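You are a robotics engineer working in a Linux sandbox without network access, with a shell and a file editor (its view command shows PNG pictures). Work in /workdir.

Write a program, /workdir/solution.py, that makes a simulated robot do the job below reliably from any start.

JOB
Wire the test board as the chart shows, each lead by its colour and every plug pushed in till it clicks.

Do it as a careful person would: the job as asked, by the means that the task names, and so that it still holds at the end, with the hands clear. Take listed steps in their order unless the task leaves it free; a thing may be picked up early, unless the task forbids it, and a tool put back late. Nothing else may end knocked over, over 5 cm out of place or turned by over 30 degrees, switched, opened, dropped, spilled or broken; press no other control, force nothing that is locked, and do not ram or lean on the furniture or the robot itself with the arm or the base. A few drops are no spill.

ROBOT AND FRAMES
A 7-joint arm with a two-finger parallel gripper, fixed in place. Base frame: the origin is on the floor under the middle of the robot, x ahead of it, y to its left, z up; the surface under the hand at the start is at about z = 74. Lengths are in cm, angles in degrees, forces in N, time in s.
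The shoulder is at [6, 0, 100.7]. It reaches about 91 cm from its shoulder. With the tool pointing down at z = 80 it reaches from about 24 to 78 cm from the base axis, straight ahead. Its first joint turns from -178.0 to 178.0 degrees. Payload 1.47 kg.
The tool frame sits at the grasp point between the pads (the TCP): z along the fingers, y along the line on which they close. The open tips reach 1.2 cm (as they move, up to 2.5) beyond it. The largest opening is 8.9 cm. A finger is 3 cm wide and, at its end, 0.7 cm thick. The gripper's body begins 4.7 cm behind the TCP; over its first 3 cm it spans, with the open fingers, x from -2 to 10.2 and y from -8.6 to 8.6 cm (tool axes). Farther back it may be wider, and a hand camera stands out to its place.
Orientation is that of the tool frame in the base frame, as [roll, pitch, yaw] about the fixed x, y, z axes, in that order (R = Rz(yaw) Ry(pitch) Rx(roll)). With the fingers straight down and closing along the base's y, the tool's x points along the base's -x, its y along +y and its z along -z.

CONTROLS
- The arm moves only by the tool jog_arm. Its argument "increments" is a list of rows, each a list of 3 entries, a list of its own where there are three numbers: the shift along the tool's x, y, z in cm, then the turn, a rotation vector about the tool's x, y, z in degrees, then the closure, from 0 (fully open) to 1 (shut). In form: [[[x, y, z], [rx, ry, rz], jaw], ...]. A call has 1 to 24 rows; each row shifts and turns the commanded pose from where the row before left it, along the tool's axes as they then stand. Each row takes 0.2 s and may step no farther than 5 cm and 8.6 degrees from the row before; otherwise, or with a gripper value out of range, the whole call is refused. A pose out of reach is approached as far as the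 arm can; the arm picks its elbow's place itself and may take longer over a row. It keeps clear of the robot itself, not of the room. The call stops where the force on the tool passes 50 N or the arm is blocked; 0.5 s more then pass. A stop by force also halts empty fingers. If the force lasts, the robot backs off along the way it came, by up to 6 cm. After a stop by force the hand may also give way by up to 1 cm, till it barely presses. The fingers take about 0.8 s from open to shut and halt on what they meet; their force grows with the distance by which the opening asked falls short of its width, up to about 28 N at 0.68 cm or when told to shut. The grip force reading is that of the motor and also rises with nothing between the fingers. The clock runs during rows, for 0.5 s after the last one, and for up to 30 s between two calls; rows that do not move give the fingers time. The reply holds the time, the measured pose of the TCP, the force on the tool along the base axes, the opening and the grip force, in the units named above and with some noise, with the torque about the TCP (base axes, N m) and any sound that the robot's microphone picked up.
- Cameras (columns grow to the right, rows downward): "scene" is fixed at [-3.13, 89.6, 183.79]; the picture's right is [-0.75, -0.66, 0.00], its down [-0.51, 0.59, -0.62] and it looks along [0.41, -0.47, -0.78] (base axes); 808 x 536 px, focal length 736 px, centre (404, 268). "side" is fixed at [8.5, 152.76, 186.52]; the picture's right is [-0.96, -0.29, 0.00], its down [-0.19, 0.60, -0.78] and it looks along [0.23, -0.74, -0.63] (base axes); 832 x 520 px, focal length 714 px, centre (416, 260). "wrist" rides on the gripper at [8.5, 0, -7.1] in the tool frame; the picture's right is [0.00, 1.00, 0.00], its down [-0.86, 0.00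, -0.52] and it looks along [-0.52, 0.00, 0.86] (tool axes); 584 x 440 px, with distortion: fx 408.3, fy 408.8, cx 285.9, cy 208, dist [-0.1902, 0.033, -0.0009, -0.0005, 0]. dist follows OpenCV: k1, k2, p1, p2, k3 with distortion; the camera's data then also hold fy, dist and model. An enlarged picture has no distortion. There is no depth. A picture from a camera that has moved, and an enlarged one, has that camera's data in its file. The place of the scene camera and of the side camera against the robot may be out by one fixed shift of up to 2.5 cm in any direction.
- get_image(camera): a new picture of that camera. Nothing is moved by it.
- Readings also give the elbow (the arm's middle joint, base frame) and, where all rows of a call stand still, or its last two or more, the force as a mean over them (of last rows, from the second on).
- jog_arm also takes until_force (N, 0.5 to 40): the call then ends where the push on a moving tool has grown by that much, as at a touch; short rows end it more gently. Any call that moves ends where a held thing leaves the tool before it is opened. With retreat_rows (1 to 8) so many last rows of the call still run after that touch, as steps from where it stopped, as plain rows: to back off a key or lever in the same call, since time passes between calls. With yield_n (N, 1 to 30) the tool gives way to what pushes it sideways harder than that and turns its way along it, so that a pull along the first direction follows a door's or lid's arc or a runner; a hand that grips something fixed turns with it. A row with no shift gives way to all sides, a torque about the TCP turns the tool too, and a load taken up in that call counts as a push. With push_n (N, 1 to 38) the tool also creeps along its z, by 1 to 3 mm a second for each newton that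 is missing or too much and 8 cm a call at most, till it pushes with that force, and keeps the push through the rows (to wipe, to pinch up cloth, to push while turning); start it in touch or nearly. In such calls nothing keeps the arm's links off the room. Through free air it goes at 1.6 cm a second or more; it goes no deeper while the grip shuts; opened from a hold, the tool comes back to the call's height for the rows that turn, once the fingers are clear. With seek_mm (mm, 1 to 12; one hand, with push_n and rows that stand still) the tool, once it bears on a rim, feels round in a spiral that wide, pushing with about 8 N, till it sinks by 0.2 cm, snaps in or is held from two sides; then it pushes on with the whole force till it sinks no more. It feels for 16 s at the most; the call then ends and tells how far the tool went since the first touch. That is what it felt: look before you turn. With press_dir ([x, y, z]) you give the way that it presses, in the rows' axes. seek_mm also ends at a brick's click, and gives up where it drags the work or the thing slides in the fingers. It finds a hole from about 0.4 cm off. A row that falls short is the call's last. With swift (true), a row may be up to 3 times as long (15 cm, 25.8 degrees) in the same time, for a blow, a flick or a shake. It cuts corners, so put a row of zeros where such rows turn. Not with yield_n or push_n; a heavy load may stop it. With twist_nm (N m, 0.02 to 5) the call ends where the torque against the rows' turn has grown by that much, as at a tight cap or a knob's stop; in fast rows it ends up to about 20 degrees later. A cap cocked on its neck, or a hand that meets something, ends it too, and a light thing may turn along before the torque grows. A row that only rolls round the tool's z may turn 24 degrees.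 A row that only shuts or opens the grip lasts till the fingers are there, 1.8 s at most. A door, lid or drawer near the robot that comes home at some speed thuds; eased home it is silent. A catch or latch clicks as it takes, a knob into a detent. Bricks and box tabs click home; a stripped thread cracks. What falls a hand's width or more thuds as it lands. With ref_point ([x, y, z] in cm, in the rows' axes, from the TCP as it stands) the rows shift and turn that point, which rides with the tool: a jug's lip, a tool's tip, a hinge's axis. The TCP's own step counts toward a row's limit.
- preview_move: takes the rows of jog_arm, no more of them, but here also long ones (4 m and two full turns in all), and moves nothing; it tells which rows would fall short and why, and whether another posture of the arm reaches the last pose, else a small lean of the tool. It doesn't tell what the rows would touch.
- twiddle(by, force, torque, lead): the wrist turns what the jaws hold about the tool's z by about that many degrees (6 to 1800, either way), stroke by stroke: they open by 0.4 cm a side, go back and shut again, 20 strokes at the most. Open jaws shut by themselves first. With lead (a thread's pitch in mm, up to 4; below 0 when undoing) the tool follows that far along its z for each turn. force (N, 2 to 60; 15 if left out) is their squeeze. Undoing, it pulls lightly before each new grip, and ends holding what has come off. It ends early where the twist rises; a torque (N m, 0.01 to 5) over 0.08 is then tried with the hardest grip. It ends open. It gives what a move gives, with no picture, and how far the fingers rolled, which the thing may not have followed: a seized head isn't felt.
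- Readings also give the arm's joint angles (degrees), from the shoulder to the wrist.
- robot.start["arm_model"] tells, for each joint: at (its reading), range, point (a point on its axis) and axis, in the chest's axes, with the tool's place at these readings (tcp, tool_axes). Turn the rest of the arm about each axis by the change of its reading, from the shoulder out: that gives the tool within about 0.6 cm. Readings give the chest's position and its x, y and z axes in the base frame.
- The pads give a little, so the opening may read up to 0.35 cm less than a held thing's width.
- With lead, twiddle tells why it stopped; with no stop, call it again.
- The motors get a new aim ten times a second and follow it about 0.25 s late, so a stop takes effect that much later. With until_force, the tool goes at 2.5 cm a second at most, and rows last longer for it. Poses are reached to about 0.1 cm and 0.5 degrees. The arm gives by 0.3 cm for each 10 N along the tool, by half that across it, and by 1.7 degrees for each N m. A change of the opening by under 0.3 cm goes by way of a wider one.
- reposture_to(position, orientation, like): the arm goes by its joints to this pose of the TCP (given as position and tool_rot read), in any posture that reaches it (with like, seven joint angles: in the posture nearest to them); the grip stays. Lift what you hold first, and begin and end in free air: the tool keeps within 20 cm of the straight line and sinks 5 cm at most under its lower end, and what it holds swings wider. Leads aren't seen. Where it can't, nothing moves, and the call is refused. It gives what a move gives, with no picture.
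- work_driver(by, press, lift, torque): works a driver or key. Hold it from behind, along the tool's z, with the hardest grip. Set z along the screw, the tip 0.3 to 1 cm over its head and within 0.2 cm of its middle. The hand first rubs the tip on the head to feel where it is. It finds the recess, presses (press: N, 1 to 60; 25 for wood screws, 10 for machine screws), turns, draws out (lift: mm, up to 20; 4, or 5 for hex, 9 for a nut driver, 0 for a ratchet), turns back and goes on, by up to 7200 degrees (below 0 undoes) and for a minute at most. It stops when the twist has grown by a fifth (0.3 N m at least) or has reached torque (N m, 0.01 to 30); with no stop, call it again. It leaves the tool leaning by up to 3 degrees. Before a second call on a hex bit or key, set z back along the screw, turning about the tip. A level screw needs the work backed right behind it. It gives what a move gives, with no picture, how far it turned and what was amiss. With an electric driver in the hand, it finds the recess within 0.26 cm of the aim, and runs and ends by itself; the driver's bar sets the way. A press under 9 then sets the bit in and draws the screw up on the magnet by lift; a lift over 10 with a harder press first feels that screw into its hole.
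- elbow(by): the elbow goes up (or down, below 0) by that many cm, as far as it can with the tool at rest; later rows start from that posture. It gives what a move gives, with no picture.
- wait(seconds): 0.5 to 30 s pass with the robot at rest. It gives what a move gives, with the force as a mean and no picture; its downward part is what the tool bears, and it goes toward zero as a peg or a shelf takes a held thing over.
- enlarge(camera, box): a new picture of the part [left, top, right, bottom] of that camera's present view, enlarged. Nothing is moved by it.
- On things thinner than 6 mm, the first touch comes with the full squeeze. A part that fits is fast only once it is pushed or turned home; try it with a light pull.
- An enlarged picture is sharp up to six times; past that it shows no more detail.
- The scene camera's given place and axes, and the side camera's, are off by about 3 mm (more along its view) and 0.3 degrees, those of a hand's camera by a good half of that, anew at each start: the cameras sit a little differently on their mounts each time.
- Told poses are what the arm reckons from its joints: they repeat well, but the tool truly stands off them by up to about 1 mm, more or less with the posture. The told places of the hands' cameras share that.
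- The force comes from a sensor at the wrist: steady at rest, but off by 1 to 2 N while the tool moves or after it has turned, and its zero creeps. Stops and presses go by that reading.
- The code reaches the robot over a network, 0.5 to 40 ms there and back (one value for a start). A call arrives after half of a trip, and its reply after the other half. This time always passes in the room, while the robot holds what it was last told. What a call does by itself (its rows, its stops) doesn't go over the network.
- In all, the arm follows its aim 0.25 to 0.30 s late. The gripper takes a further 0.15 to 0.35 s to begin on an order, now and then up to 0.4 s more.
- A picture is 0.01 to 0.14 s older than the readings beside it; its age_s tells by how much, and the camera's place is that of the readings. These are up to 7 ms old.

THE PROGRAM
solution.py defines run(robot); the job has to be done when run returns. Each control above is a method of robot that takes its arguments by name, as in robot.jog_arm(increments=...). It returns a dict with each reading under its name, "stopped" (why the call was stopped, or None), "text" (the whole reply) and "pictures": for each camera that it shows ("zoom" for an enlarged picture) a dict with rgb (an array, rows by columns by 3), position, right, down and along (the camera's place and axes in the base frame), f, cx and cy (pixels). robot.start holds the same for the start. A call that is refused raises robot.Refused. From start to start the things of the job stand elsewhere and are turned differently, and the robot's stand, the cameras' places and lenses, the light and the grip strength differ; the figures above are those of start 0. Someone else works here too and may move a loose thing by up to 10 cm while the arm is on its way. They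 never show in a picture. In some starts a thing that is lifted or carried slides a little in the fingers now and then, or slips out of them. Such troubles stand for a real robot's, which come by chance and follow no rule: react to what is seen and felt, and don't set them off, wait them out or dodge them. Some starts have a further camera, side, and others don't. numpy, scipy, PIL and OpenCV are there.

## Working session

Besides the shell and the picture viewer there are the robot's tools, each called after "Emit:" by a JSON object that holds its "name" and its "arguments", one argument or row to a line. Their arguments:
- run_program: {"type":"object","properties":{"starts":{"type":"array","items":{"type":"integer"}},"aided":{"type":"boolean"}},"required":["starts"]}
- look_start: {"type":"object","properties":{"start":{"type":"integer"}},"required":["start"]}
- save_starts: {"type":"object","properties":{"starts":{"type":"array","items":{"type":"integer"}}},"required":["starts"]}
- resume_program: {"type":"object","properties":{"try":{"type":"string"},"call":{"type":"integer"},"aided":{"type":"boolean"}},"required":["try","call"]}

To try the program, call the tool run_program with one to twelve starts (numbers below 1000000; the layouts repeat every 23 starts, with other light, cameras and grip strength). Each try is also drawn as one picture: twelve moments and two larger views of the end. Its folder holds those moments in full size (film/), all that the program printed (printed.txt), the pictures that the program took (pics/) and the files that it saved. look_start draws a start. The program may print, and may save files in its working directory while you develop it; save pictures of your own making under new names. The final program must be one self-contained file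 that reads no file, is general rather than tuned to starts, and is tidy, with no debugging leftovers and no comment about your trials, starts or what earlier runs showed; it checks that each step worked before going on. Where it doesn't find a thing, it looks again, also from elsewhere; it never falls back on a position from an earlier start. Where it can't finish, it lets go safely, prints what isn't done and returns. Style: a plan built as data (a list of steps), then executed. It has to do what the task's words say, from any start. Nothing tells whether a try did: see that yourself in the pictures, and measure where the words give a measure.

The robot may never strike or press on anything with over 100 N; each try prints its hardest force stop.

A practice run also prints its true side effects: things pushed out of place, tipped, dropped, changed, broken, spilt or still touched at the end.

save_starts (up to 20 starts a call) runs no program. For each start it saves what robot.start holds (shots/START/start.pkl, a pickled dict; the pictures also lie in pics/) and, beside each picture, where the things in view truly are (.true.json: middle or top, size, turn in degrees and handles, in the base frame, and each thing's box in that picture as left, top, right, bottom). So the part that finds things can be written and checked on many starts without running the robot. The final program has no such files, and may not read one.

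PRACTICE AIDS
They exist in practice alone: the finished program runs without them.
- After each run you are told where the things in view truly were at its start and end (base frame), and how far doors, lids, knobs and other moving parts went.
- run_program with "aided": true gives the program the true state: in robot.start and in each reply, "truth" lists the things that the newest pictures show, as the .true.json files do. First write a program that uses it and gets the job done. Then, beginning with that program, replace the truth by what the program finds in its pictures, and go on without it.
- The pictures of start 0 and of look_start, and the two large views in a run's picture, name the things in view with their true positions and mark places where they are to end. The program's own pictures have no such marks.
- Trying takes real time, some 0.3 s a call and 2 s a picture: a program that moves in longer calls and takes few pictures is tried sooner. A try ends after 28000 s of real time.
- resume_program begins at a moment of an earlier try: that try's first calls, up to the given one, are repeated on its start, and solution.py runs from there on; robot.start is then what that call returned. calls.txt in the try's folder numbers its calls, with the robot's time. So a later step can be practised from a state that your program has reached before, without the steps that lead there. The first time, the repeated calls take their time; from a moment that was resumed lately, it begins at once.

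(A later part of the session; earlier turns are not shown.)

```bash
cd /workdir; cat src/a_head.py src/b_view.py src/b2_arm.py
```

```text
"""Wire the test board: join each device to its controller socket with the lead of its colour.

Lengths are in cm, angles in degrees, forces in N. Once the board is found, everything is
reckoned in its frame: the origin is on the table under the middle of its face, x leads into
the board, y to the left along it, z up. A plug's frame sits in its body, with x toward the pin.
"""
import contextlib
import functools
import itertools
from dataclasses import dataclass, field

import cv2
import numpy as np
from scipy import ndimage
from scipy.optimize import least_squares, linear_sum_assignment
from scipy.spatial import ConvexHull, cKDTree
from scipy.spatial.transform import Rotation

# The board: each socket's place along it, and its blocks as (right end, left end, height, colour).
SOCKETS = {"SCALE": 23.6, "READER": 17.6, "A": 12.0, "B": 7.5, "C": 3.0, "D": -1.5, "E": -6.0,
           "VALVES": -11.6, "DOOR": -17.6, "LAMP": -23.6}
SOCKET_HEIGHT, LABEL_HEIGHT = 3.95, 5.95
BLOCKS = {"SCALE": (20.8, 26.4, 8.4, "dark"), "READER": (14.8, 20.4, 10.0, "yellow"),
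          "CONTROLLER": (-8.0, 14.0, 9.8, "white"), "VALVES": (-14.4, -8.8, 9.0, "blue"),
          "DOOR": (-20.4, -14.8, 7.8, "red"), "LAMP": (-26.4, -20.8, 8.4, "dark")}
BLOCK_DEPTH = 7.4
BASE_PLATE = ((-0.3, -27.0, 0.0), (8.0, 27.0, 1.2))
LAMP_TOWER = ((1.8, -25.4, 0.0), (5.4, -21.8, 15.0))
CHART_STAND = ((7.5, -28.0, 0.0), (30.0, 28.0, 12.0))
TABLE_HEIGHT_GUESS = 74.0

# The chart: where its rows and columns lie from its table's top left corner, and its tints against the paper.
CHART_ROWS = 3.0 + 4.75 * np.arange(5)
CHART_LABEL, CHART_STRIPE, CHART_LETTER = (1.1, 12.0), (15.0, 29.0), (32.0, 37.4)
CHART_LETTER_SCALE = 1.57
DEVICE_TINTS = {"SCALE": (0.4, 0.44, 0.53), "READER": (1.0, 0.9, 0.28), "VALVES": (0.3, 0.52, 0.88),
                "DOOR": (0.82, 0.32, 0.3), "LAMP": (0.26, 0.27, 0.29)}
LEAD_TINTS = {"red": (0.95, 0.24, 0.25), "yellow": (1.03, 0.95, 0.28), "green": (0.4, 0.85, 0.3),
              "blue": (0.28, 0.52, 1.0), "white": (1.03, 1.05, 1.08)}

# The leads.
COLOURS = ("red", "yellow", "green", "blue", "white")
HUES = {"red": 0.0, "yellow": 47.0, "green": 108.0, "blue": 222.0}
CONTRASTS = {"red": (1, -0.8, -0.2), "yellow": (0.7, 0.3, -1), "green": (-0.4, 1.2, -0.9), "blue": (-1, -0.2, 1.2),
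             "white": (2.6, -2.2, 0)}
TABLE_TINT = np.array([0.55, 0.63, 0.59])
LEAD_ZONE = ((-34.0, -52.0, -1.0), (12.0, 52.0, 8.0))
BODY = np.array([1.5, 0.7, 0.7])  # half sizes
BODY_ROUNDING = 0.22
PIN_LENGTH, PIN_RADIUS = 0.9, 0.28
BOOT_LENGTH, BOOT_RADIUS = 1.0, 0.42
CABLE_LENGTH, CABLE_RADIUS = 36.0, 0.21

# The hand, in the tool frame.
FULL_OPENING = 8.9
FINGER_TIP, FINGER_HALF_WIDTH, FINGER_THICKNESS = 2.45, 1.55, 0.7
OPEN_TIP_CORNER = np.array([1.55, 5.18, 1.05])
RELEASE_OPENING = 2.5

# The work: where the wrist camera stands and what it aims at for a survey of the leads.
SURVEY = [((-18, 27, 32), (-12.5, 27, 0)), ((-3, 13, 32), (-13, 13, 0)), ((-18, 0, 32), (-12.5, 0, 0)),
          ((-3, -13, 32), (-13, -13, 0)), ((-18, -27, 32), (-12.5, -27, 0))]
WIDE_SURVEY = [((-8, 42, 38), (-8, 40, 0))] + SURVEY + [((-8, -42, 38), (-8, -40, 0))]
SAFE_HEIGHT, CARRY_HEIGHT, DANGLE_HEIGHT = 20.0, 6.5, 46.0
RAKE_HEIGHT, RAKE_END = 0.15, -8.0
STRETCH = 25.0  # a free end nearer than this to the seated one is pushed off by the stiff cable
# Tries at a socket: force, search width in mm, aim above the socket, and how far the pin is tipped up.
PUSHES = ((17.0, 5.0, 0.05, 3.0), (19.0, 8.0, 0.2, 10.0), (21.0, 8.0, -0.2, -5.0))
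MOST_ROUNDS = 45

X, Y, Z = np.eye(3)


class Trouble(Exception):
    """A step did not work out."""


class Snag(Trouble):
    """A carried lead caught on something."""


# ---------------------------------------------------------------- geometry

def unit(v):
    return v / np.linalg.norm(v, axis=-1, keepdims=True)


def wrap(degrees):
    return (degrees + 180) % 360 - 180


def turn(axis, degrees):
    """The rotation matrix about an axis, by so many degrees for each unit of its length."""
    return cv2.Rodrigues(np.asarray(axis, float) * np.radians(degrees))[0]


def hand_axes(heading, lean, roll=0.0):
    """Tool axes with the fingers down and the camera ahead; a lean swings the tips forward."""
    return turn(Z, heading) @ turn(X, roll) @ turn(Y, -lean) @ np.diag([1.0, -1.0, -1.0])


def grid(xs, ys, zs):
    """All points with these coordinates, as an array of shape (len(xs), len(ys), len(zs), 3)."""
    return np.stack(np.meshgrid(xs, ys, zs, indexing="ij"), axis=-1).astype(float)


def box_corners(box):
    return grid(*zip(*box)).reshape(-1, 3)


def box_distance(points, box):
    """The distance of each point from an axis-parallel box; below zero inside it."""
    beyond = np.maximum(np.array(box[0]) - points, points - np.array(box[1]))
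    return np.linalg.norm(np.maximum(beyond, 0), axis=-1) + np.minimum(beyond.max(axis=-1), 0)


@dataclass
class Pose:
    p: np.ndarray = field(default_factory=lambda: np.zeros(3))
    R: np.ndarray = field(default_factory=lambda: np.eye(3))

    def __matmul__(self, other):
        return Pose(self.p + self.R @ other.p, self.R @ other.R)

    def inverse(self):
        return Pose(-self.R.T @ self.p, self.R.T)

    def apply(self, points):
        return np.asarray(points) @ self.R.T + self.p

    def local(self, points):
        return (np.asarray(points) - self.p) @ self.R

    def shifted(self, shift):
        return Pose(self.p + shift, self.R)

    @property
    def heading(self):
        return np.degrees(np.arctan2(self.R[1, 0], self.R[0, 0]))

    @property
    def pitch(self):
        return np.degrees(np.arcsin(self.R[2, 0]))


BOARD_BOXES = [((0.0, right, 0.0), (BLOCK_DEPTH, left, height))
               for right, left, height, _ in BLOCKS.values()] + [BASE_PLATE, LAMP_TOWER, CHART_STAND]
CHART_SHEET = ((-1.5, -28.0, 0.0), (12.0, 28.0, 32.0))
CHART = Pose(np.array([9.5, 0.0, 10.8]), turn(Y, 30))  # roughly: its lower edge, with z up the sheet


def seat(socket):
    """The pose of a plug that is pushed home in this socket."""
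    return Pose(np.array([-BODY[0], SOCKETS[socket], SOCKET_HEIGHT]))


# ---------------------------------------------------------------- pictures

class View:
    """A picture with its camera, whose pose is given in some frame."""

    def __init__(self, picture, frame=Pose(), offset=np.zeros(3)):
        axes = np.array([picture["right"], picture["down"], picture["along"]], float).T
        self.camera = frame.inverse() @ Pose(np.array(picture["position"]) + axes @ offset, axes)
        self.rgb = np.asarray(picture["rgb"], np.float32)
        self.K = np.array([[picture["f"], 0, picture["cx"]],
                           [0, picture.get("fy", picture["f"]), picture["cy"]], [0, 0, 1.0]])
        self.dist = np.array(picture.get("dist", np.zeros(5)), float)

    def project(self, points):
        q = self.camera.local(points)
        x, y = np.moveaxis(q[..., :2] / np.maximum(q[..., 2:], 1e-3), -1, 0)
        k1, k2, p1, p2, k3 = self.dist
        r2 = np.minimum(x * x + y * y, 2.0)
        radial = 1 + r2 * (k1 + r2 * (k2 + r2 * k3))
        u = x * radial + 2 * p1 * x * y + p2 * (r2 + 2 * x * x)
        v = y * radial + 2 * p2 * x * y + p1 * (r2 + 2 * y * y)
        pixels = np.stack([u, v], axis=-1) * self.K.diagonal()[:2] + self.K[:2, 2]
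        return np.clip(pixels, -1e4, 1e4)

    def sample(self, image, points, outside=np.nan):
        """The values of a one-channel image where these points appear."""
        u, v = np.moveaxis(self.project(points), -1, 0)
        return ndimage.map_coordinates(image, [v, u], order=1, cval=outside, output=np.float32)

    def colours(self, points, outside=np.nan):
        return np.stack([self.sample(self.rgb[..., c], points, outside) for c in range(3)], axis=-1)

    def rays(self, pixels):
        flat = cv2.undistortPoints(np.asarray(pixels, float).reshape(-1, 1, 2), self.K, self.dist)
        return np.c_[flat.reshape(-1, 2), np.ones(len(flat))] @ self.camera.R.T

    def cover(self, point_sets):
        """A mask of the pixels that the convex hulls of these point sets cover."""
        mask = np.zeros(self.rgb.shape[:2], np.uint8)
        for points in point_sets:
            cv2.fillConvexPoly(mask, cv2.convexHull(np.round(self.project(points)).astype(np.int32)), 1)
        return mask > 0


def smooth(image, sigma):
    return cv2.GaussianBlur(np.asarray(image, np.float32), (0, 0), sigma)


def ramp(values, low, high):
    return np.clip((values - low) / (high - low), 0, 1).astype(np.float32)


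def hue_maps(rgb):
    """How surely each pixel has each strong colour, and its saturation; rgb is near 1 for white."""
    hue, saturation, value = cv2.split(cv2.cvtColor(np.asarray(rgb, np.float32), cv2.COLOR_RGB2HSV))
    strong = ramp(saturation, 0.25, 0.48) * ramp(value, 0.12, 0.25)
    maps = {colour: strong * ramp(np.abs((hue - middle + 180) % 360 - 180), 26, 18)
            for colour, middle in HUES.items()}
    return maps, saturation, value


def plain_colour_maps(view):
    """Colour maps that need nothing but the picture."""
    maps, saturation, value = hue_maps(smooth(view.rgb, 0.7) / 255)
    level = np.median(value)
    maps["white"] = ramp(saturation, 0.25, 0.15) * ramp(value, min(0.9 * level, 0.55), min(1.2 * level, 0.7))
    maps["dark"] = ramp(value, 0.85 * level, 0.65 * level) * ramp(saturation, 0.6, 0.45)
    return maps




# ---------------------------------------------------------------- the arm

class Kinematics:
    """The arm's joints, for telling what it can reach with its elbow up."""

    def __init__(self, start):
        model = start["arm_model"]
        chest = Pose(np.array(start["chest position"]), np.array(start["chest axes"]).T)
        self.rest, self.range = np.array(model["at"]), np.array(model["range"])
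        self.points, self.axes = chest.apply(model["point"]), unit(np.array(model["axis"]) @ chest.R.T)
        self.tool = tool_pose(start)
        self.shoulder = self.points[0]

    def forward(self, joints):
        link, points, axes = Pose(), [], []
        for point, axis, angle in zip(self.points, self.axes, joints - self.rest):
            points.append(link.apply(point))
            axes.append(link.R @ axis)
            R = turn(axis, angle)
            link = link @ Pose(point - R @ point, R)
        return link @ self.tool, np.array(points), np.array(axes)

    def azimuth(self, point):
        return np.degrees(np.arctan2(*(point - self.shoulder)[1::-1]))

    def twist(self, pose):
        """How far the hand is turned away from facing outward from the shoulder."""
        return wrap(np.degrees(np.arctan2(pose.R[0, 1], -pose.R[1, 1])) - self.azimuth(pose.p))

    def solve(self, pose, least_bend=22):
        """Joint angles for a pose, with room left at every joint, or None."""
        joints = np.array([self.azimuth(pose.p), 10, 0, 100, 0, 60, -self.twist(pose)], float)
        for _ in range(60):
            tool, points, axes = self.forward(joints)
            error = np.r_[(pose.p - tool.p) / 30, Rotation.from_matrix(pose.R @ tool.R.T).as_rotvec()]
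            if np.abs(error).max() < 1e-3:
                room = np.minimum(joints - self.range[:, 0], self.range[:, 1] - joints)
                return joints if room.min() > 6 and joints[3] > least_bend else None
            J = np.r_[np.cross(axes, tool.p - points).T / 30, axes.T]
            J[:, 2] *= 0.15
            step = np.degrees(J.T @ np.linalg.solve(J @ J.T + 1e-3 * np.eye(6), error))
            joints += step * min(1.0, 15 / np.abs(step).max())
        return None


def tool_pose(reading):
    return Pose(np.array(reading["position"], float),
                Rotation.from_euler("xyz", reading["tool_rot"], degrees=True).as_matrix())


class Arm:
    """Moves and pictures, with all poses given in the board's frame."""

    def __init__(self, robot):
        self.robot, self.reading = robot, robot.start
        self.kinematics = Kinematics(robot.start)
        self.frame = Pose()
        self.camera_offset = np.zeros(3)
        self.jaw = 0.0
        self.sounds = []

    @property
    def pose(self):
        return self.frame.inverse() @ tool_pose(self.reading)

    @property
    def opening(self):
        return self.reading["opening"]

    @property
    def force(self):
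        return np.array(self.reading["contact_force"]) @ self.frame.R

    def reaches(self, pose, least_bend=22):
        return self.kinematics.solve(self.frame @ pose, least_bend) is not None

    def call(self, control, **arguments):
        """Run a control; returns why it stopped early, if it did."""
        try:
            self.reading = getattr(self.robot, control)(**arguments)
        except self.robot.Refused as refusal:
            raise Trouble(f"the robot refused {control}: {refusal}")
        if self.reading.get("heard"):
            self.sounds.append(str(self.reading["heard"]))
        return self.reading["stopped"]

    def path(self, start, goal, step):
        """Poses along a straight move whose turn does not pass the wrist's stop."""
        a, b = self.frame @ start, self.frame @ goal
        swing = (self.kinematics.twist(b) - self.kinematics.twist(a)
                 + wrap(self.kinematics.azimuth(b.p) - self.kinematics.azimuth(a.p)))
        if Rotation.from_matrix(start.R.T @ goal.R).magnitude() < np.radians(30):
            swing = 0.0
        tilt = Rotation.from_matrix(start.R.T @ turn(Z, -swing) @ goal.R).as_rotvec(degrees=True)
        count = int(max(np.linalg.norm(goal.p - start.p) / step, (abs(swing) + np.linalg.norm(tilt)) / 7.5)) + 1
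        return [Pose(start.p + share * (goal.p - start.p), turn(Z, share * swing) @ start.R @ turn(tilt, share))
                for share in np.arange(1, count + 1) / count]

    def move(self, *goals, step=4.0, **options):
        """Go through these poses in straight lines; returns why it stopped early, if it did."""
        poses = [self.pose]
        for goal in goals:
            poses += self.path(poses[-1], goal, step)
        steps = [before.inverse() @ after for before, after in zip(poses, poses[1:])]
        rows = [[s.p.tolist(), Rotation.from_matrix(s.R).as_rotvec(degrees=True).tolist(), self.jaw] for s in steps]
        for first in range(0, len(rows), 24):
            stopped = self.call("jog_arm", increments=rows[first:first + 24], **options)
            if stopped:
                return stopped
        return None

    def stay(self, rows=1, **options):
        return self.call("jog_arm", increments=[[[0, 0, 0], [0, 0, 0], self.jaw]] * rows, **options)

    def set_opening(self, opening):
        self.jaw = float(np.clip(1 - opening / FULL_OPENING, 0, 1))
        return self.stay()

    def travel(self, goal):
        """Take the empty hand through free air, ending with the elbow up."""
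        pose = self.frame @ goal
        joints = self.kinematics.solve(pose)
        if joints is None:
            raise Trouble("a pose is out of reach")
        if np.abs(joints - self.reading["joint angles"]).max() > 25:
            try:
                self.call("reposture_to", position=pose.p.tolist(), like=joints.tolist(),
                          orientation=Rotation.from_matrix(pose.R).as_euler("xyz", degrees=True).tolist())
                return
            except Trouble:
                pass
        stopped = self.move(goal)
        if stopped:
            raise Trouble(f"the arm was stopped on its way: {stopped}")

    def picture(self, box=None):
        if box is None:
            return self.robot.get_image(camera="wrist")["pictures"]["wrist"]
        return self.robot.enlarge(camera="wrist", box=[int(edge) for edge in box])["pictures"]["zoom"]
```

```bash
cd /workdir; cat src/f_job.py
```

```text
# ---------------------------------------------------------------- the job

class Wirer:
    """The steps of the job, and what they have found out so far."""

    def __init__(self, robot):
        self.robot, self.arm = robot, Arm(robot)
        self.mount = tool_pose(robot.start).inverse() @ View(robot.start["pictures"]["wrist"]).camera
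        self.rng = np.random.default_rng(0)
        self.outlook = functools.lru_cache(maxsize=None)(self.outlook)
        self.face_views = []  # the board's face as it was first seen
        self.wiring = {}  # colour: its two sockets, the left one first
        self.clicked = {}  # socket: the colour of the plug that clicked into it
        self.setbacks = dict.fromkeys(COLOURS, 0.0)
        self.shifts = dict.fromkeys(COLOURS, 0)  # how often a lead was merely shifted since its last click
        self.failures = []  # the hand poses that were tried in vain since the last click
        self.unseen = dict.fromkeys(COLOURS, 0)  # for how many surveys a lead has lacked a plug
        self.pops = 0  # plugs that were heard to come out and are not yet accounted for
        self.scene = None

    # ---- looking

    def outlook(self, camera, target):
        """A tool pose in reach from which the wrist camera looks at a target from about this place."""
        arm, camera, target = self.arm, np.array(camera, float), np.array(target, float)
        outward = unit((camera - arm.frame.local(arm.kinematics.shoulder)) * [1, 1, 0])
        facing = np.degrees(np.arctan2(outward[1], outward[0]))
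        choices = itertools.product((0, 3, -3, 6, -6, 10, -10, -14), (0, 5, 10), (0, facing / 2, facing, 60, -60, 100, -100))
        for shift, rise, spin in sorted(choices, key=lambda c: abs(c[0]) + 1.2 * c[1] + abs(c[2]) / 10):
            place = camera + shift * outward + rise * Z
            along = unit(target - place)
            down = unit(np.cross(along, turn(Z, spin) @ -Y))
            tool = Pose(place, np.c_[np.cross(down, along), down, along]) @ self.mount.inverse()
            joints = arm.kinematics.solve(arm.frame @ tool)
            if joints is not None and joints[3] < 158 and clearance(tool, FULL_OPENING) > 4:
                return tool
        return None

    def shots_from(self, stations):
        """Go to each (camera place, target) in turn and yield a wrist picture with the tool's pose in the room."""
        for camera, target in stations:
            tool = self.outlook(tuple(camera), target)
            if tool is not None:
                self.arm.travel(tool)
                yield self.arm.picture(), tool_pose(self.arm.reading)

    def views(self, shots):
        return [View(picture, self.arm.frame, self.arm.camera_offset) for picture, _ in shots]

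    def lead_view(self, picture, tool, opening):
        frame = self.arm.frame
        return LeadView(picture, frame, self.arm.camera_offset, frame.inverse() @ tool, opening)

    def close_view(self, point, reach):
        """An enlarged wrist picture of what lies within reach of a point."""
        arm, start = self.arm, self.robot.start["pictures"]["wrist"]
        view = View(start)
        view.camera = arm.pose @ self.mount
        size = np.array(view.rgb.shape[1::-1])
        half = np.minimum(size / size[1] * reach * start["f"] / np.linalg.norm(point - view.camera.p), size / 2)
        middle = np.clip(view.project(point), half, size - half)
        return self.lead_view(arm.picture(np.r_[middle - half, middle + half]), tool_pose(arm.reading), arm.opening)

    def rise(self):
        """Take the empty hand up and away from the board."""
        for _ in range(3):
            here = self.arm.pose
            if here.p[2] < SAFE_HEIGHT - 2:
                self.arm.move(Pose(np.array([min(here.p[0], -7.0), here.p[1], SAFE_HEIGHT]), here.R))

    def survey(self, pops, widely):
        """Look at all the leads, and measure the board anew if it no longer stands where it did."""
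        arm = self.arm
        arm.jaw = 1.0
        arm.stay()
        stations = [(camera + self.rng.uniform(-3, 3, 3), target) for camera, target in WIDE_SURVEY] if widely else SURVEY
        shots = list(self.shots_from(stations if arm.pose.p[1] > 0 else stations[::-1]))
        facing = [view for view in self.views(shots) if view.camera.p[0] < -10]
        marks, drift = fit_board(facing, functools.partial(find_labels, self.face_views), 1e-3)
        #DBG log("drift", marks, drift.p, "%.2f" % drift.heading)
        if marks < 4 or np.abs(drift.apply(box_corners(BASE_PLATE)) - box_corners(BASE_PLATE)).max() > 0.3:
            self.measure_board()
        views = [self.lead_view(picture, tool, 0.0) for picture, tool in shots]
        self.scene = Scene(views, self.clicked, pops)
        #DBG debug_scene(self, views)

    # ---- finding the board and the chart

    def spot_board(self):
        """Find the board roughly with the room's cameras, or failing that by looking round."""
        arm, start = self.arm, self.robot.start
        table = Pose(np.r_[arm.kinematics.shoulder[:2], TABLE_HEIGHT_GUESS])
        fixed = [name for name in start["pictures"] if name != "wrist"]
        pictures = [start["pictures"][name] for name in fixed]
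        for azimuth in (0, 45, 90, -45, -90, None):
            for picture in pictures:
                score, pose = match_block_tops([View(picture)], table, 90, 1.0, np.arange(-180, 180, 4))
                if score > 0.65:
                    arm.frame = pose
                    return
            if azimuth is not None:
                arm.travel(Pose(table.apply(turn(Z, azimuth) @ [36, 0, 42]), hand_axes(azimuth, 45)))
                pictures = [arm.picture()] + [self.robot.get_image(camera=name)["pictures"][name] for name in fixed]
        raise Trouble("the test board was not found")

    def measure_board(self):
        """Find the wrist camera's true place and the board's exact pose: from its sockets, later from their labels."""
        arm = self.arm
        here = arm.pose
        if here.p[0] > -6:
            arm.move(Pose(np.array([-6.0, here.p[1], max(here.p[2], 28.0)]), here.R))
        arm.set_opening(FULL_OPENING)
        marks, rise = (functools.partial(find_labels, self.face_views), 1e-3) if self.face_views else (find_sockets, 10.0)
        for shift in (0, 4, -4):
            stations = [((-7, shift, 42), (-4, shift, 0))] + [((-22, y + shift, 27), (-5, y + shift, 0)) for y in (15, 0, -15)]
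            shots = list(self.shots_from(stations))
            offsets = [offset for offset in itertools.starmap(camera_offset, shots) if offset is not None]
            if offsets and not self.face_views:
                arm.camera_offset = np.median(offsets, axis=0)
            _, rough = match_block_tops(self.views(shots), Pose(), 11, 0.35, np.arange(-18, 18.1, 1.0))
            arm.frame = arm.frame @ rough
            found, exact = fit_board(self.views(shots[1:]), marks, rise)
            arm.frame = arm.frame @ exact
            self.outlook.cache_clear()
            #DBG log("board", offsets, rough.p, exact.p, exact.heading, (rough @ exact).p, (rough @ exact).heading, found)
            if found >= 7:
                self.face_views = self.face_views or self.views(shots[1:])
                return
        raise Trouble("the board's sockets were not found")

    def study_chart(self):
        stations = [((-14 + back, aside, 48), (11, aside, 17)) for back, aside in ((0, 0), (-4, 4), (2, -4), (-6, 0))]
        for shot in self.shots_from(stations):
            rows = read_chart(*self.views([shot]), self.face_views)
            if rows:
                self.wiring = {colour: sorted((device, letter), key=SOCKETS.get, reverse=True)
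                               for device, colour, letter in rows}
                return
        raise Trouble("the chart could not be read")

    # ---- deciding what to take next

    def open_sockets(self, colour):
        return [socket for socket in self.wiring[colour] if self.clicked.get(socket) != colour]

    def anchor(self, colour):
        """Where the lead's cable leaves the plug that is already in, if one is."""
        done = [socket for socket in self.wiring[colour] if self.clicked.get(socket) == colour]
        return seat(done[0]).apply([-BODY[0] - BOOT_LENGTH, 0, 0]) if done else None

    def errands(self, colour):
        """For each plug of a lead that could be taken next: (handicap, plug, its socket).

        The socket is None where the whole lead has to be drawn out and laid anew, on top of the others.
        A half-wired lead comes first, then one that lies on top and that seated plugs would soon shut in."""
        sockets, setbacks = self.open_sockets(colour), self.setbacks[colour]
        plugs = [plug for plug in self.scene.plugs if plug.colour == colour]
        for plug in plugs if sockets else ():
            mate = next((other for other in plugs if other is not plug), None)
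            free = [socket for socket in sockets if not (mate and mate.socket == socket)]
            if self.clicked.get(plug.socket) == colour:
                yield -5.0 + 0.3 * setbacks, plug, None
            elif plug.socket in free or len(free) == 1:
                yield -12.0 + setbacks, plug, plug.socket if plug.socket in free else free[0]
            else:
                depth = min(other.pose.p[0] - 5.0 * (abs(other.pose.p[1]) > 28.5) for other in plugs) + 14
                plugged = [self.scene.plugged(other) for other in self.scene.crossings(colour)]
                handicap = setbacks - max(depth, 0.3 * depth) + 3.0 * plugged.count(False)
                side = self.side_of(plug)
                socket = free[0 if side > 0 else 1]
                stretch = side * (SOCKETS[socket] - mate.pose.p[1]) if mate else 0.0
                if stretch > STRETCH - 1 and not against_board(mate) and not any(plugged):
                    yield handicap + 0.1 * max(0.0, STRETCH + 8 - stretch), plug, socket
                else:
                    yield handicap + 2.0, plug, None

    def side_of(self, plug):
        """+1 for a lead's left end, -1 for its right end."""
        mates = [other for other in self.scene.plugs if other.colour == plug.colour and other is not plug]
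        return 1 if (plug.pose.p[1] > mates[0].pose.p[1] if mates else plug.pose.R[1, 0] > 0) else -1

    def moves_for(self, plug, socket):
        """The ways in which the hand could deal with a plug."""
        arm, scene, colour = self.arm, self.scene, plug.colour
        socket, landing = (socket, None) if socket else (
            landing_place(arm, scene, plug, self.wiring[colour], self.rng) or (self.wiring[colour][0], None))
        grasp = plug_grasp(arm, scene, plug, socket, 3.0 + self.shifts[colour], self.failures)
        if grasp and (grasp.socket or plug.socket is None):
            grasp.landing = landing
            yield grasp
        if plug.socket is None and against_board(plug) and not (grasp and grasp.cost < 2.5):
            stroke = rake_stroke(arm, scene, plug, self.failures)
            if stroke:
                stroke.cost += 0.5 * self.shifts[colour]
                yield stroke

    def choose_move(self):
        errands = [errand for colour in self.wiring for errand in self.errands(colour)]
        best = (np.inf, None)
        for handicap, plug, socket in sorted(errands, key=lambda errand: errand[0]):
            for move in self.moves_for(plug, socket) if handicap < best[0] else ():
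                #DBG log("option", plug.colour, plug.pose.p, round(plug.pose.heading), "%.2f + %.2f" % (handicap, move.cost), move.opening, move.socket, move.landing and move.landing.p, move.slide.any())
                if handicap + move.cost < best[0]:
                    best = (handicap + move.cost, move)
        return best[1]

    # ---- handling a plug

    def free_move(self, *goals, **options):
        stopped = self.arm.move(*goals, **options)
        if stopped:
            raise Trouble(f"a move was stopped: {stopped}")

    def feel_to(self, goal, step):
        """Move the fingers among the leads. Where they touch a little early they ease off, else they go back."""
        arm, start = self.arm, self.arm.pose
        if arm.move(goal, step=step, until_force=3.0):
            if np.linalg.norm(arm.pose.p - goal.p) > 0.45:
                arm.move(start, step=step, until_force=4.0)
                raise Trouble("the fingers met something beside the plug")
            arm.move(arm.pose.shifted(0.15 * Z))

    def reach_for(self, move):
        """Bring the fingers down beside a plug, after a close look at it; returns the plug's pose."""
        arm, plug, near = self.arm, move.plug, withdrawn(move.tool)
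        for height in (SAFE_HEIGHT, 15.0, 11.0):
            above = Pose(np.r_[near.p[:2], max(height, near.p[2])], near.R)
            if arm.reaches(above) and clearance(above, move.opening) > 0.5:
                break
        arm.travel(above)
        arm.jaw = 1 - move.opening / FULL_OPENING
        self.free_move(near.shifted(1.5 * Z), step=3.0)
        self.free_move(near, step=0.6)
        pose, tool = plug.pose, move.tool
        if move.opening:
            view = self.close_view(plug.pose.p, 5.0)
            pose = fit_plug([view], plug.colour, plug.pose, (0.5, 0.5, 0.05, 1, 1, 10))[0]
            score = plug_scores([view], plug.colour, pose.p[None], pose.R[None])[0]
            #DBG debug_fit("near", view, plug.colour, pose, plug.pose, 0, score)
            if score < 0.6 or np.linalg.norm(pose.p - plug.pose.p) > 0.8:
                raise Trouble(f"the {plug.colour} plug is not where it was seen")
            swing = turn(Z, wrap(pose.heading - plug.pose.heading))
            refined = Pose(np.r_[pose.p[:2], plug.pose.p[2]] + swing @ (tool.p - plug.pose.p), swing @ tool.R)
            tool = refined if clearance(refined, move.opening) > 0.05 else tool
        entry = tool.shifted(-move.slide)
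        self.free_move(*([withdrawn(entry)] if move.slide.any() else []), withdrawn(entry, 2.0), step=1.0)
        self.feel_to(entry, 0.25)
        if move.slide.any():
            self.feel_to(arm.pose.shifted(move.slide), 0.4)
        return pose

    def rake(self, move):
        """Sweep a plug out from the board with the shut fingers."""
        arm = self.arm
        self.reach_for(move)
        tips = move.tool.apply([0, 0, FINGER_TIP])
        arm.move(move.tool.shifted(min(RAKE_END - tips[0], -4.0) * X), step=0.4, until_force=8.0)
        arm.move(withdrawn(arm.pose.shifted(0.3 * X), 3.0), step=0.5, until_force=4.0)
        self.back_out()

    def take(self, move):
        """Shut the fingers on a plug; returns its pose in the tool frame."""
        arm, pose = self.arm, self.reach_for(move)
        arm.set_opening(0)
        if not 1.2 < arm.opening < 1.95:
            raise Trouble(f"the fingers shut to {arm.opening} cm on the {move.plug.colour} plug")
        return arm.pose.inverse() @ pose

    def ease_off(self, distance):
        """Give way to a cable that tugs at the hand, as far as the board allows."""
        arm = self.arm
        goal = arm.pose.shifted(distance * unit(arm.force + 1e-6))
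        goal.p[2] = max(goal.p[2], min(arm.pose.p[2], 4.0))
        if clearance(goal, arm.opening) > 0.3:
            arm.move(goal, step=0.5, until_force=6.0)

    def back_out(self):
        """Raise the empty hand from among the leads, slipping free of any that hooks on it."""
        arm = self.arm
        for _ in range(5):
            here = arm.pose
            if here.p[2] > SAFE_HEIGHT - 2 or not arm.move(
                    Pose(np.r_[here.p[:2], SAFE_HEIGHT - 1] - X * np.clip(here.p[0] + 7, 0, 5), here.R), step=0.5, until_force=4.0):
                return
            self.ease_off(2.0)

    def carry(self, *goals):
        """Move a held plug gently; its lead must not catch on anything."""
        stopped = self.arm.move(*goals, step=0.5, until_force=6.0)
        if self.arm.opening < 1.0:
            raise Trouble("the plug slipped out")
        if stopped:
            self.ease_off(2.5)
            raise Snag("the lead caught on something")

    def route(self, goal):
        """Waypoints to a tool pose, bowed away from the board as far as the hand needs."""
        poses = self.arm.path(self.arm.pose, goal, 2.0)
        shares = np.arange(1, len(poses) + 1) / len(poses)
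        for bow in np.arange(0, 12, 1.5):
            bowed = [pose.shifted(-bow * np.sqrt(np.sin(np.pi * share) + 1e-9) * X) for pose, share in zip(poses, shares)]
            if all(clearance(pose, 1.5) > 1.0 for pose in bowed[:-1]):
                break
        return bowed

    def lift(self, plug, height):
        """Raise a plug, drawing it back along its cable and away from the board or out of its socket."""
        here = self.arm.pose
        back = -unit(plug.pose.R[:, 0] * [1, 1, 0])
        back[0] = min(back[0], 0.0) if plug.pose.p[0] > -10 else back[0]
        out = -X * np.clip(plug.pose.p[0] + 8, 0, 3)
        rise = max(height - plug.pose.p[2], 1.0) * Z
        if plug.socket:
            self.clicked.pop(plug.socket, None)
            self.arm.move(here.shifted(-2.5 * X), step=0.3, until_force=25.0)
            self.arm.sounds.clear()
            self.carry(here.shifted(-4 * X + rise))
        elif lies_under(self.scene, plug):
            self.carry(here.shifted(3.5 * back + 0.3 * Z), here.shifted(4 * back + out + rise))
        else:
            self.carry(here.shifted(0.3 * out + 0.8 * Z), here.shifted(2.0 * back + out + rise))

    def lay_out(self, move, held):
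        """Draw a lead out from under the others till it dangles, and pay it out along the table toward its socket."""
        arm, top, side = self.arm, move.landing, self.side_of(move.plug)
        here = arm.pose @ held
        crossings = self.scene.crossings(move.plug.colour).values()
        beyond = max([side * here.p[1]] + [np.max(side * places) + 15 for places in crossings])
        raised = next((pose for reach in (38, 30, 20, 10) for pose in aloft(-11.0, side * min(beyond, reach), side)
                       if arm.reaches(pose @ held.inverse())), top)
        low = Pose(np.array([top.p[0], SOCKETS[move.socket], CARRY_HEIGHT + 3]), turn(Z, top.heading))
        stations = [here.shifted([min(-9.0 - here.p[0], 0.0), 0, 3]), Pose(np.r_[raised.p[:2], 22.0], raised.R), raised, top,
                    top.shifted((low.p - top.p) * [0, 0.55, 0.35]), low]
        for station in stations:
            self.carry(*self.route(station @ held.inverse()))

    def bring_down(self):
        """Lower a held plug over the free strip of table, at a slant so that its lead lies down stretched.

        Returns the side toward which it went."""
        here = self.arm.pose
        x, y, z = np.clip(here.p[0], -14.0, -8.0), *here.p[1:]
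        side, drop = -np.copysign(1, y), max(z - 10.0, 0.0)
        for place in ((x, y, z - 0.1 * drop), (x, y + 0.75 * side * drop, z - drop)):
            self.arm.move(Pose(np.array(place), here.R), step=0.5, until_force=6.0)
        return side

    def let_go(self):
        arm = self.arm
        arm.set_opening(max(RELEASE_OPENING, arm.opening + 0.5))
        arm.move(withdrawn(arm.pose), step=0.5, until_force=4.0)

    def lay_down(self, colour, held, side):
        """Lay the held plug on a free spot."""
        arm = self.arm
        tool = resting_place(arm, self.scene, colour, held, side, self.anchor(colour), self.rng)
        if tool is None:
            raise Trouble(f"there is no free spot for the {colour} plug")
        self.carry(*self.route(Pose(np.r_[tool.p[:2], arm.pose.p[2]], tool.R)))
        arm.move(tool.shifted(0.1 * Z), step=0.4, until_force=3.0)
        self.let_go()
        self.back_out()

    def push_home(self, socket, held):
        """Bring the held plug to its socket and push; tells whether it clicked."""
        arm = self.arm
        level = home_pose(arm, socket, held)
        if level is None:
            return False
        self.carry(*self.route(level.shifted([-3.7, 0, CARRY_HEIGHT - SOCKET_HEIGHT])))
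        for force, spiral, up, tip in PUSHES:
            home = home_pose(arm, socket, drooped(held, tip)) or level
            self.carry(home.shifted([-3.3, 0, up + 0.15]))
            #DBG debug_hand(self, held)
            arm.move(home.shifted([-0.1, 0, up]), step=0.22, until_force=4.0)
            #DBG log("touch", arm.pose.p - home.p)
            at_board, heard = arm.pose.p[0] > home.p[0] - PIN_LENGTH - 1.0, len(arm.sounds)
            if at_board:
                arm.stay(3, push_n=force, seek_mm=spiral, press_dir=(arm.pose.R.T @ X).tolist())
            #DBG log("pushed", tip, arm.pose.p - home.p, arm.sounds, "roll %.0f" % np.degrees(np.arcsin(-home.R[2, 1])))
            if arm.sounds[heard:] and arm.sounds[-1].endswith("snap"):
                return True
            arm.move(arm.pose.shifted(-2.0 * X), step=0.3)
            if not at_board or arm.opening < 1.0:
                break
        return False

    def seat_plug(self, move, held):
        """Take the held plug to its socket, laying its lead out first if need be; tells whether it clicked."""
        try:
            self.lift(move.plug, CARRY_HEIGHT)
            if move.landing:
                self.lay_out(move, held)
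            return self.push_home(move.socket, held)
        except Snag:
            #DBG log("SNAG")
            self.setbacks[move.plug.colour] += 0.0 if self.anchor(move.plug.colour) is None else 4.0
            return False

    def handle(self, move):
        """Take a plug and seat it, or shift it to where it can be taken better; tells whether it clicked."""
        colour, side = move.plug.colour, self.side_of(move.plug)
        self.shifts[colour] += move.socket is None
        if not move.opening:
            self.rake(move)
            return False
        held = self.take(move)
        #DBG debug_hand(self, held)
        if move.socket is None or self.arm.opening > 1.5:
            overboard = move.plug.pose.p[0] < -20 and self.unseen[colour]
            self.lift(move.plug, DANGLE_HEIGHT if overboard else 3.0)
        elif self.seat_plug(move, squared(held)):
            self.clicked[move.socket] = colour
            self.let_go()
            return True
        elif move.landing:
            side = np.sign(move.landing.heading)
        if self.arm.pose.p[2] > 15:
            side = self.bring_down()
        self.lay_down(colour, held, side)
        return False

    def recover(self):
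        """Set down whatever the fingers hold, let go and take the hand up."""
        arm = self.arm
        if arm.jaw == 1.0 and arm.opening > 0.2 and arm.pose.p[2] > 3.5:
            self.bring_down()
            arm.move(Pose(np.r_[arm.pose.p[:2], 2.5], arm.pose.R), step=0.4, until_force=3.0)
        if arm.opening > 0.2:
            self.let_go()
        self.back_out()

    def take_stock(self):
        """Look at the table anew and strike off plugs that have come out; tells whether all others are seen in."""
        self.rise()
        self.pops += " ".join(self.arm.sounds).count("pop")
        self.arm.sounds.clear()
        self.survey(self.pops, widely=any(self.unseen.values()))
        for colour in COLOURS:
            found = sum(plug.colour == colour for plug in self.scene.plugs)
            self.unseen[colour] = self.unseen[colour] + 1 if found < 2 else 0
        seen = {plug.socket: plug.colour for plug in self.scene.seated}
        empty = [socket for socket, colour in self.clicked.items() if seen.get(socket) != colour]
        gone = [socket for socket in empty if self.unseen[self.clicked[socket]] not in (1, 2)]
        self.clicked = {socket: colour for socket, colour in self.clicked.items() if socket not in gone}
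        self.pops = min(self.pops, len(empty) - len(gone))
        #DBG log("seen", len(seen), "clicked", len(self.clicked), "empty", empty, "pops", self.pops, "unseen", {c: n for c, n in self.unseen.items() if n})
        return not empty

    def wire(self):
        """Seat one plug after another, looking at the table anew each time, till all are seen to be in."""
        for _ in range(MOST_ROUNDS):
            if self.take_stock() and not self.missing():
                return
            move = None if 1 in self.unseen.values() else self.choose_move()
            if move is None:
                continue
            #DBG debug_grasp(move)
            colour = move.plug.colour
            try:
                if self.handle(move):
                    self.setbacks[colour], self.shifts[colour], self.failures = 0.0, 0, []
                    continue
            except Trouble as trouble:
                print(f"Starting over with the {colour} lead: {trouble}")
                #DBG log("TROUBLE", trouble)
                self.setbacks[colour] += 1.0
                self.recover()
            self.setbacks[colour] += 0.5 * bool(move.socket)
            self.failures.append(move.tool)
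        raise Trouble("too many rounds")

    def missing(self):
        return [f"the {colour} lead is not in {socket}" for colour in self.wiring for socket in self.open_sockets(colour)]


PLAN = [
    ("find the board", Wirer.spot_board),
    ("measure its sockets", Wirer.measure_board),
    ("read the chart", Wirer.study_chart),
    ("plug in every lead", Wirer.wire),
    ("clear the hand", Wirer.rise),
]


def run(robot):
    #DBG robot = Logged(robot)
    wirer = Wirer(robot)
    for number, (_, step) in enumerate(PLAN):
        try:
            step(wirer)
        except Trouble as trouble:
            print(f"Not done: {', '.join(name for name, _ in PLAN[number:])} ({trouble}).", *wirer.missing(), sep="\n")
            with contextlib.suppress(Trouble):
                wirer.recover()
            return
    print("The board is wired as the chart shows.")
```

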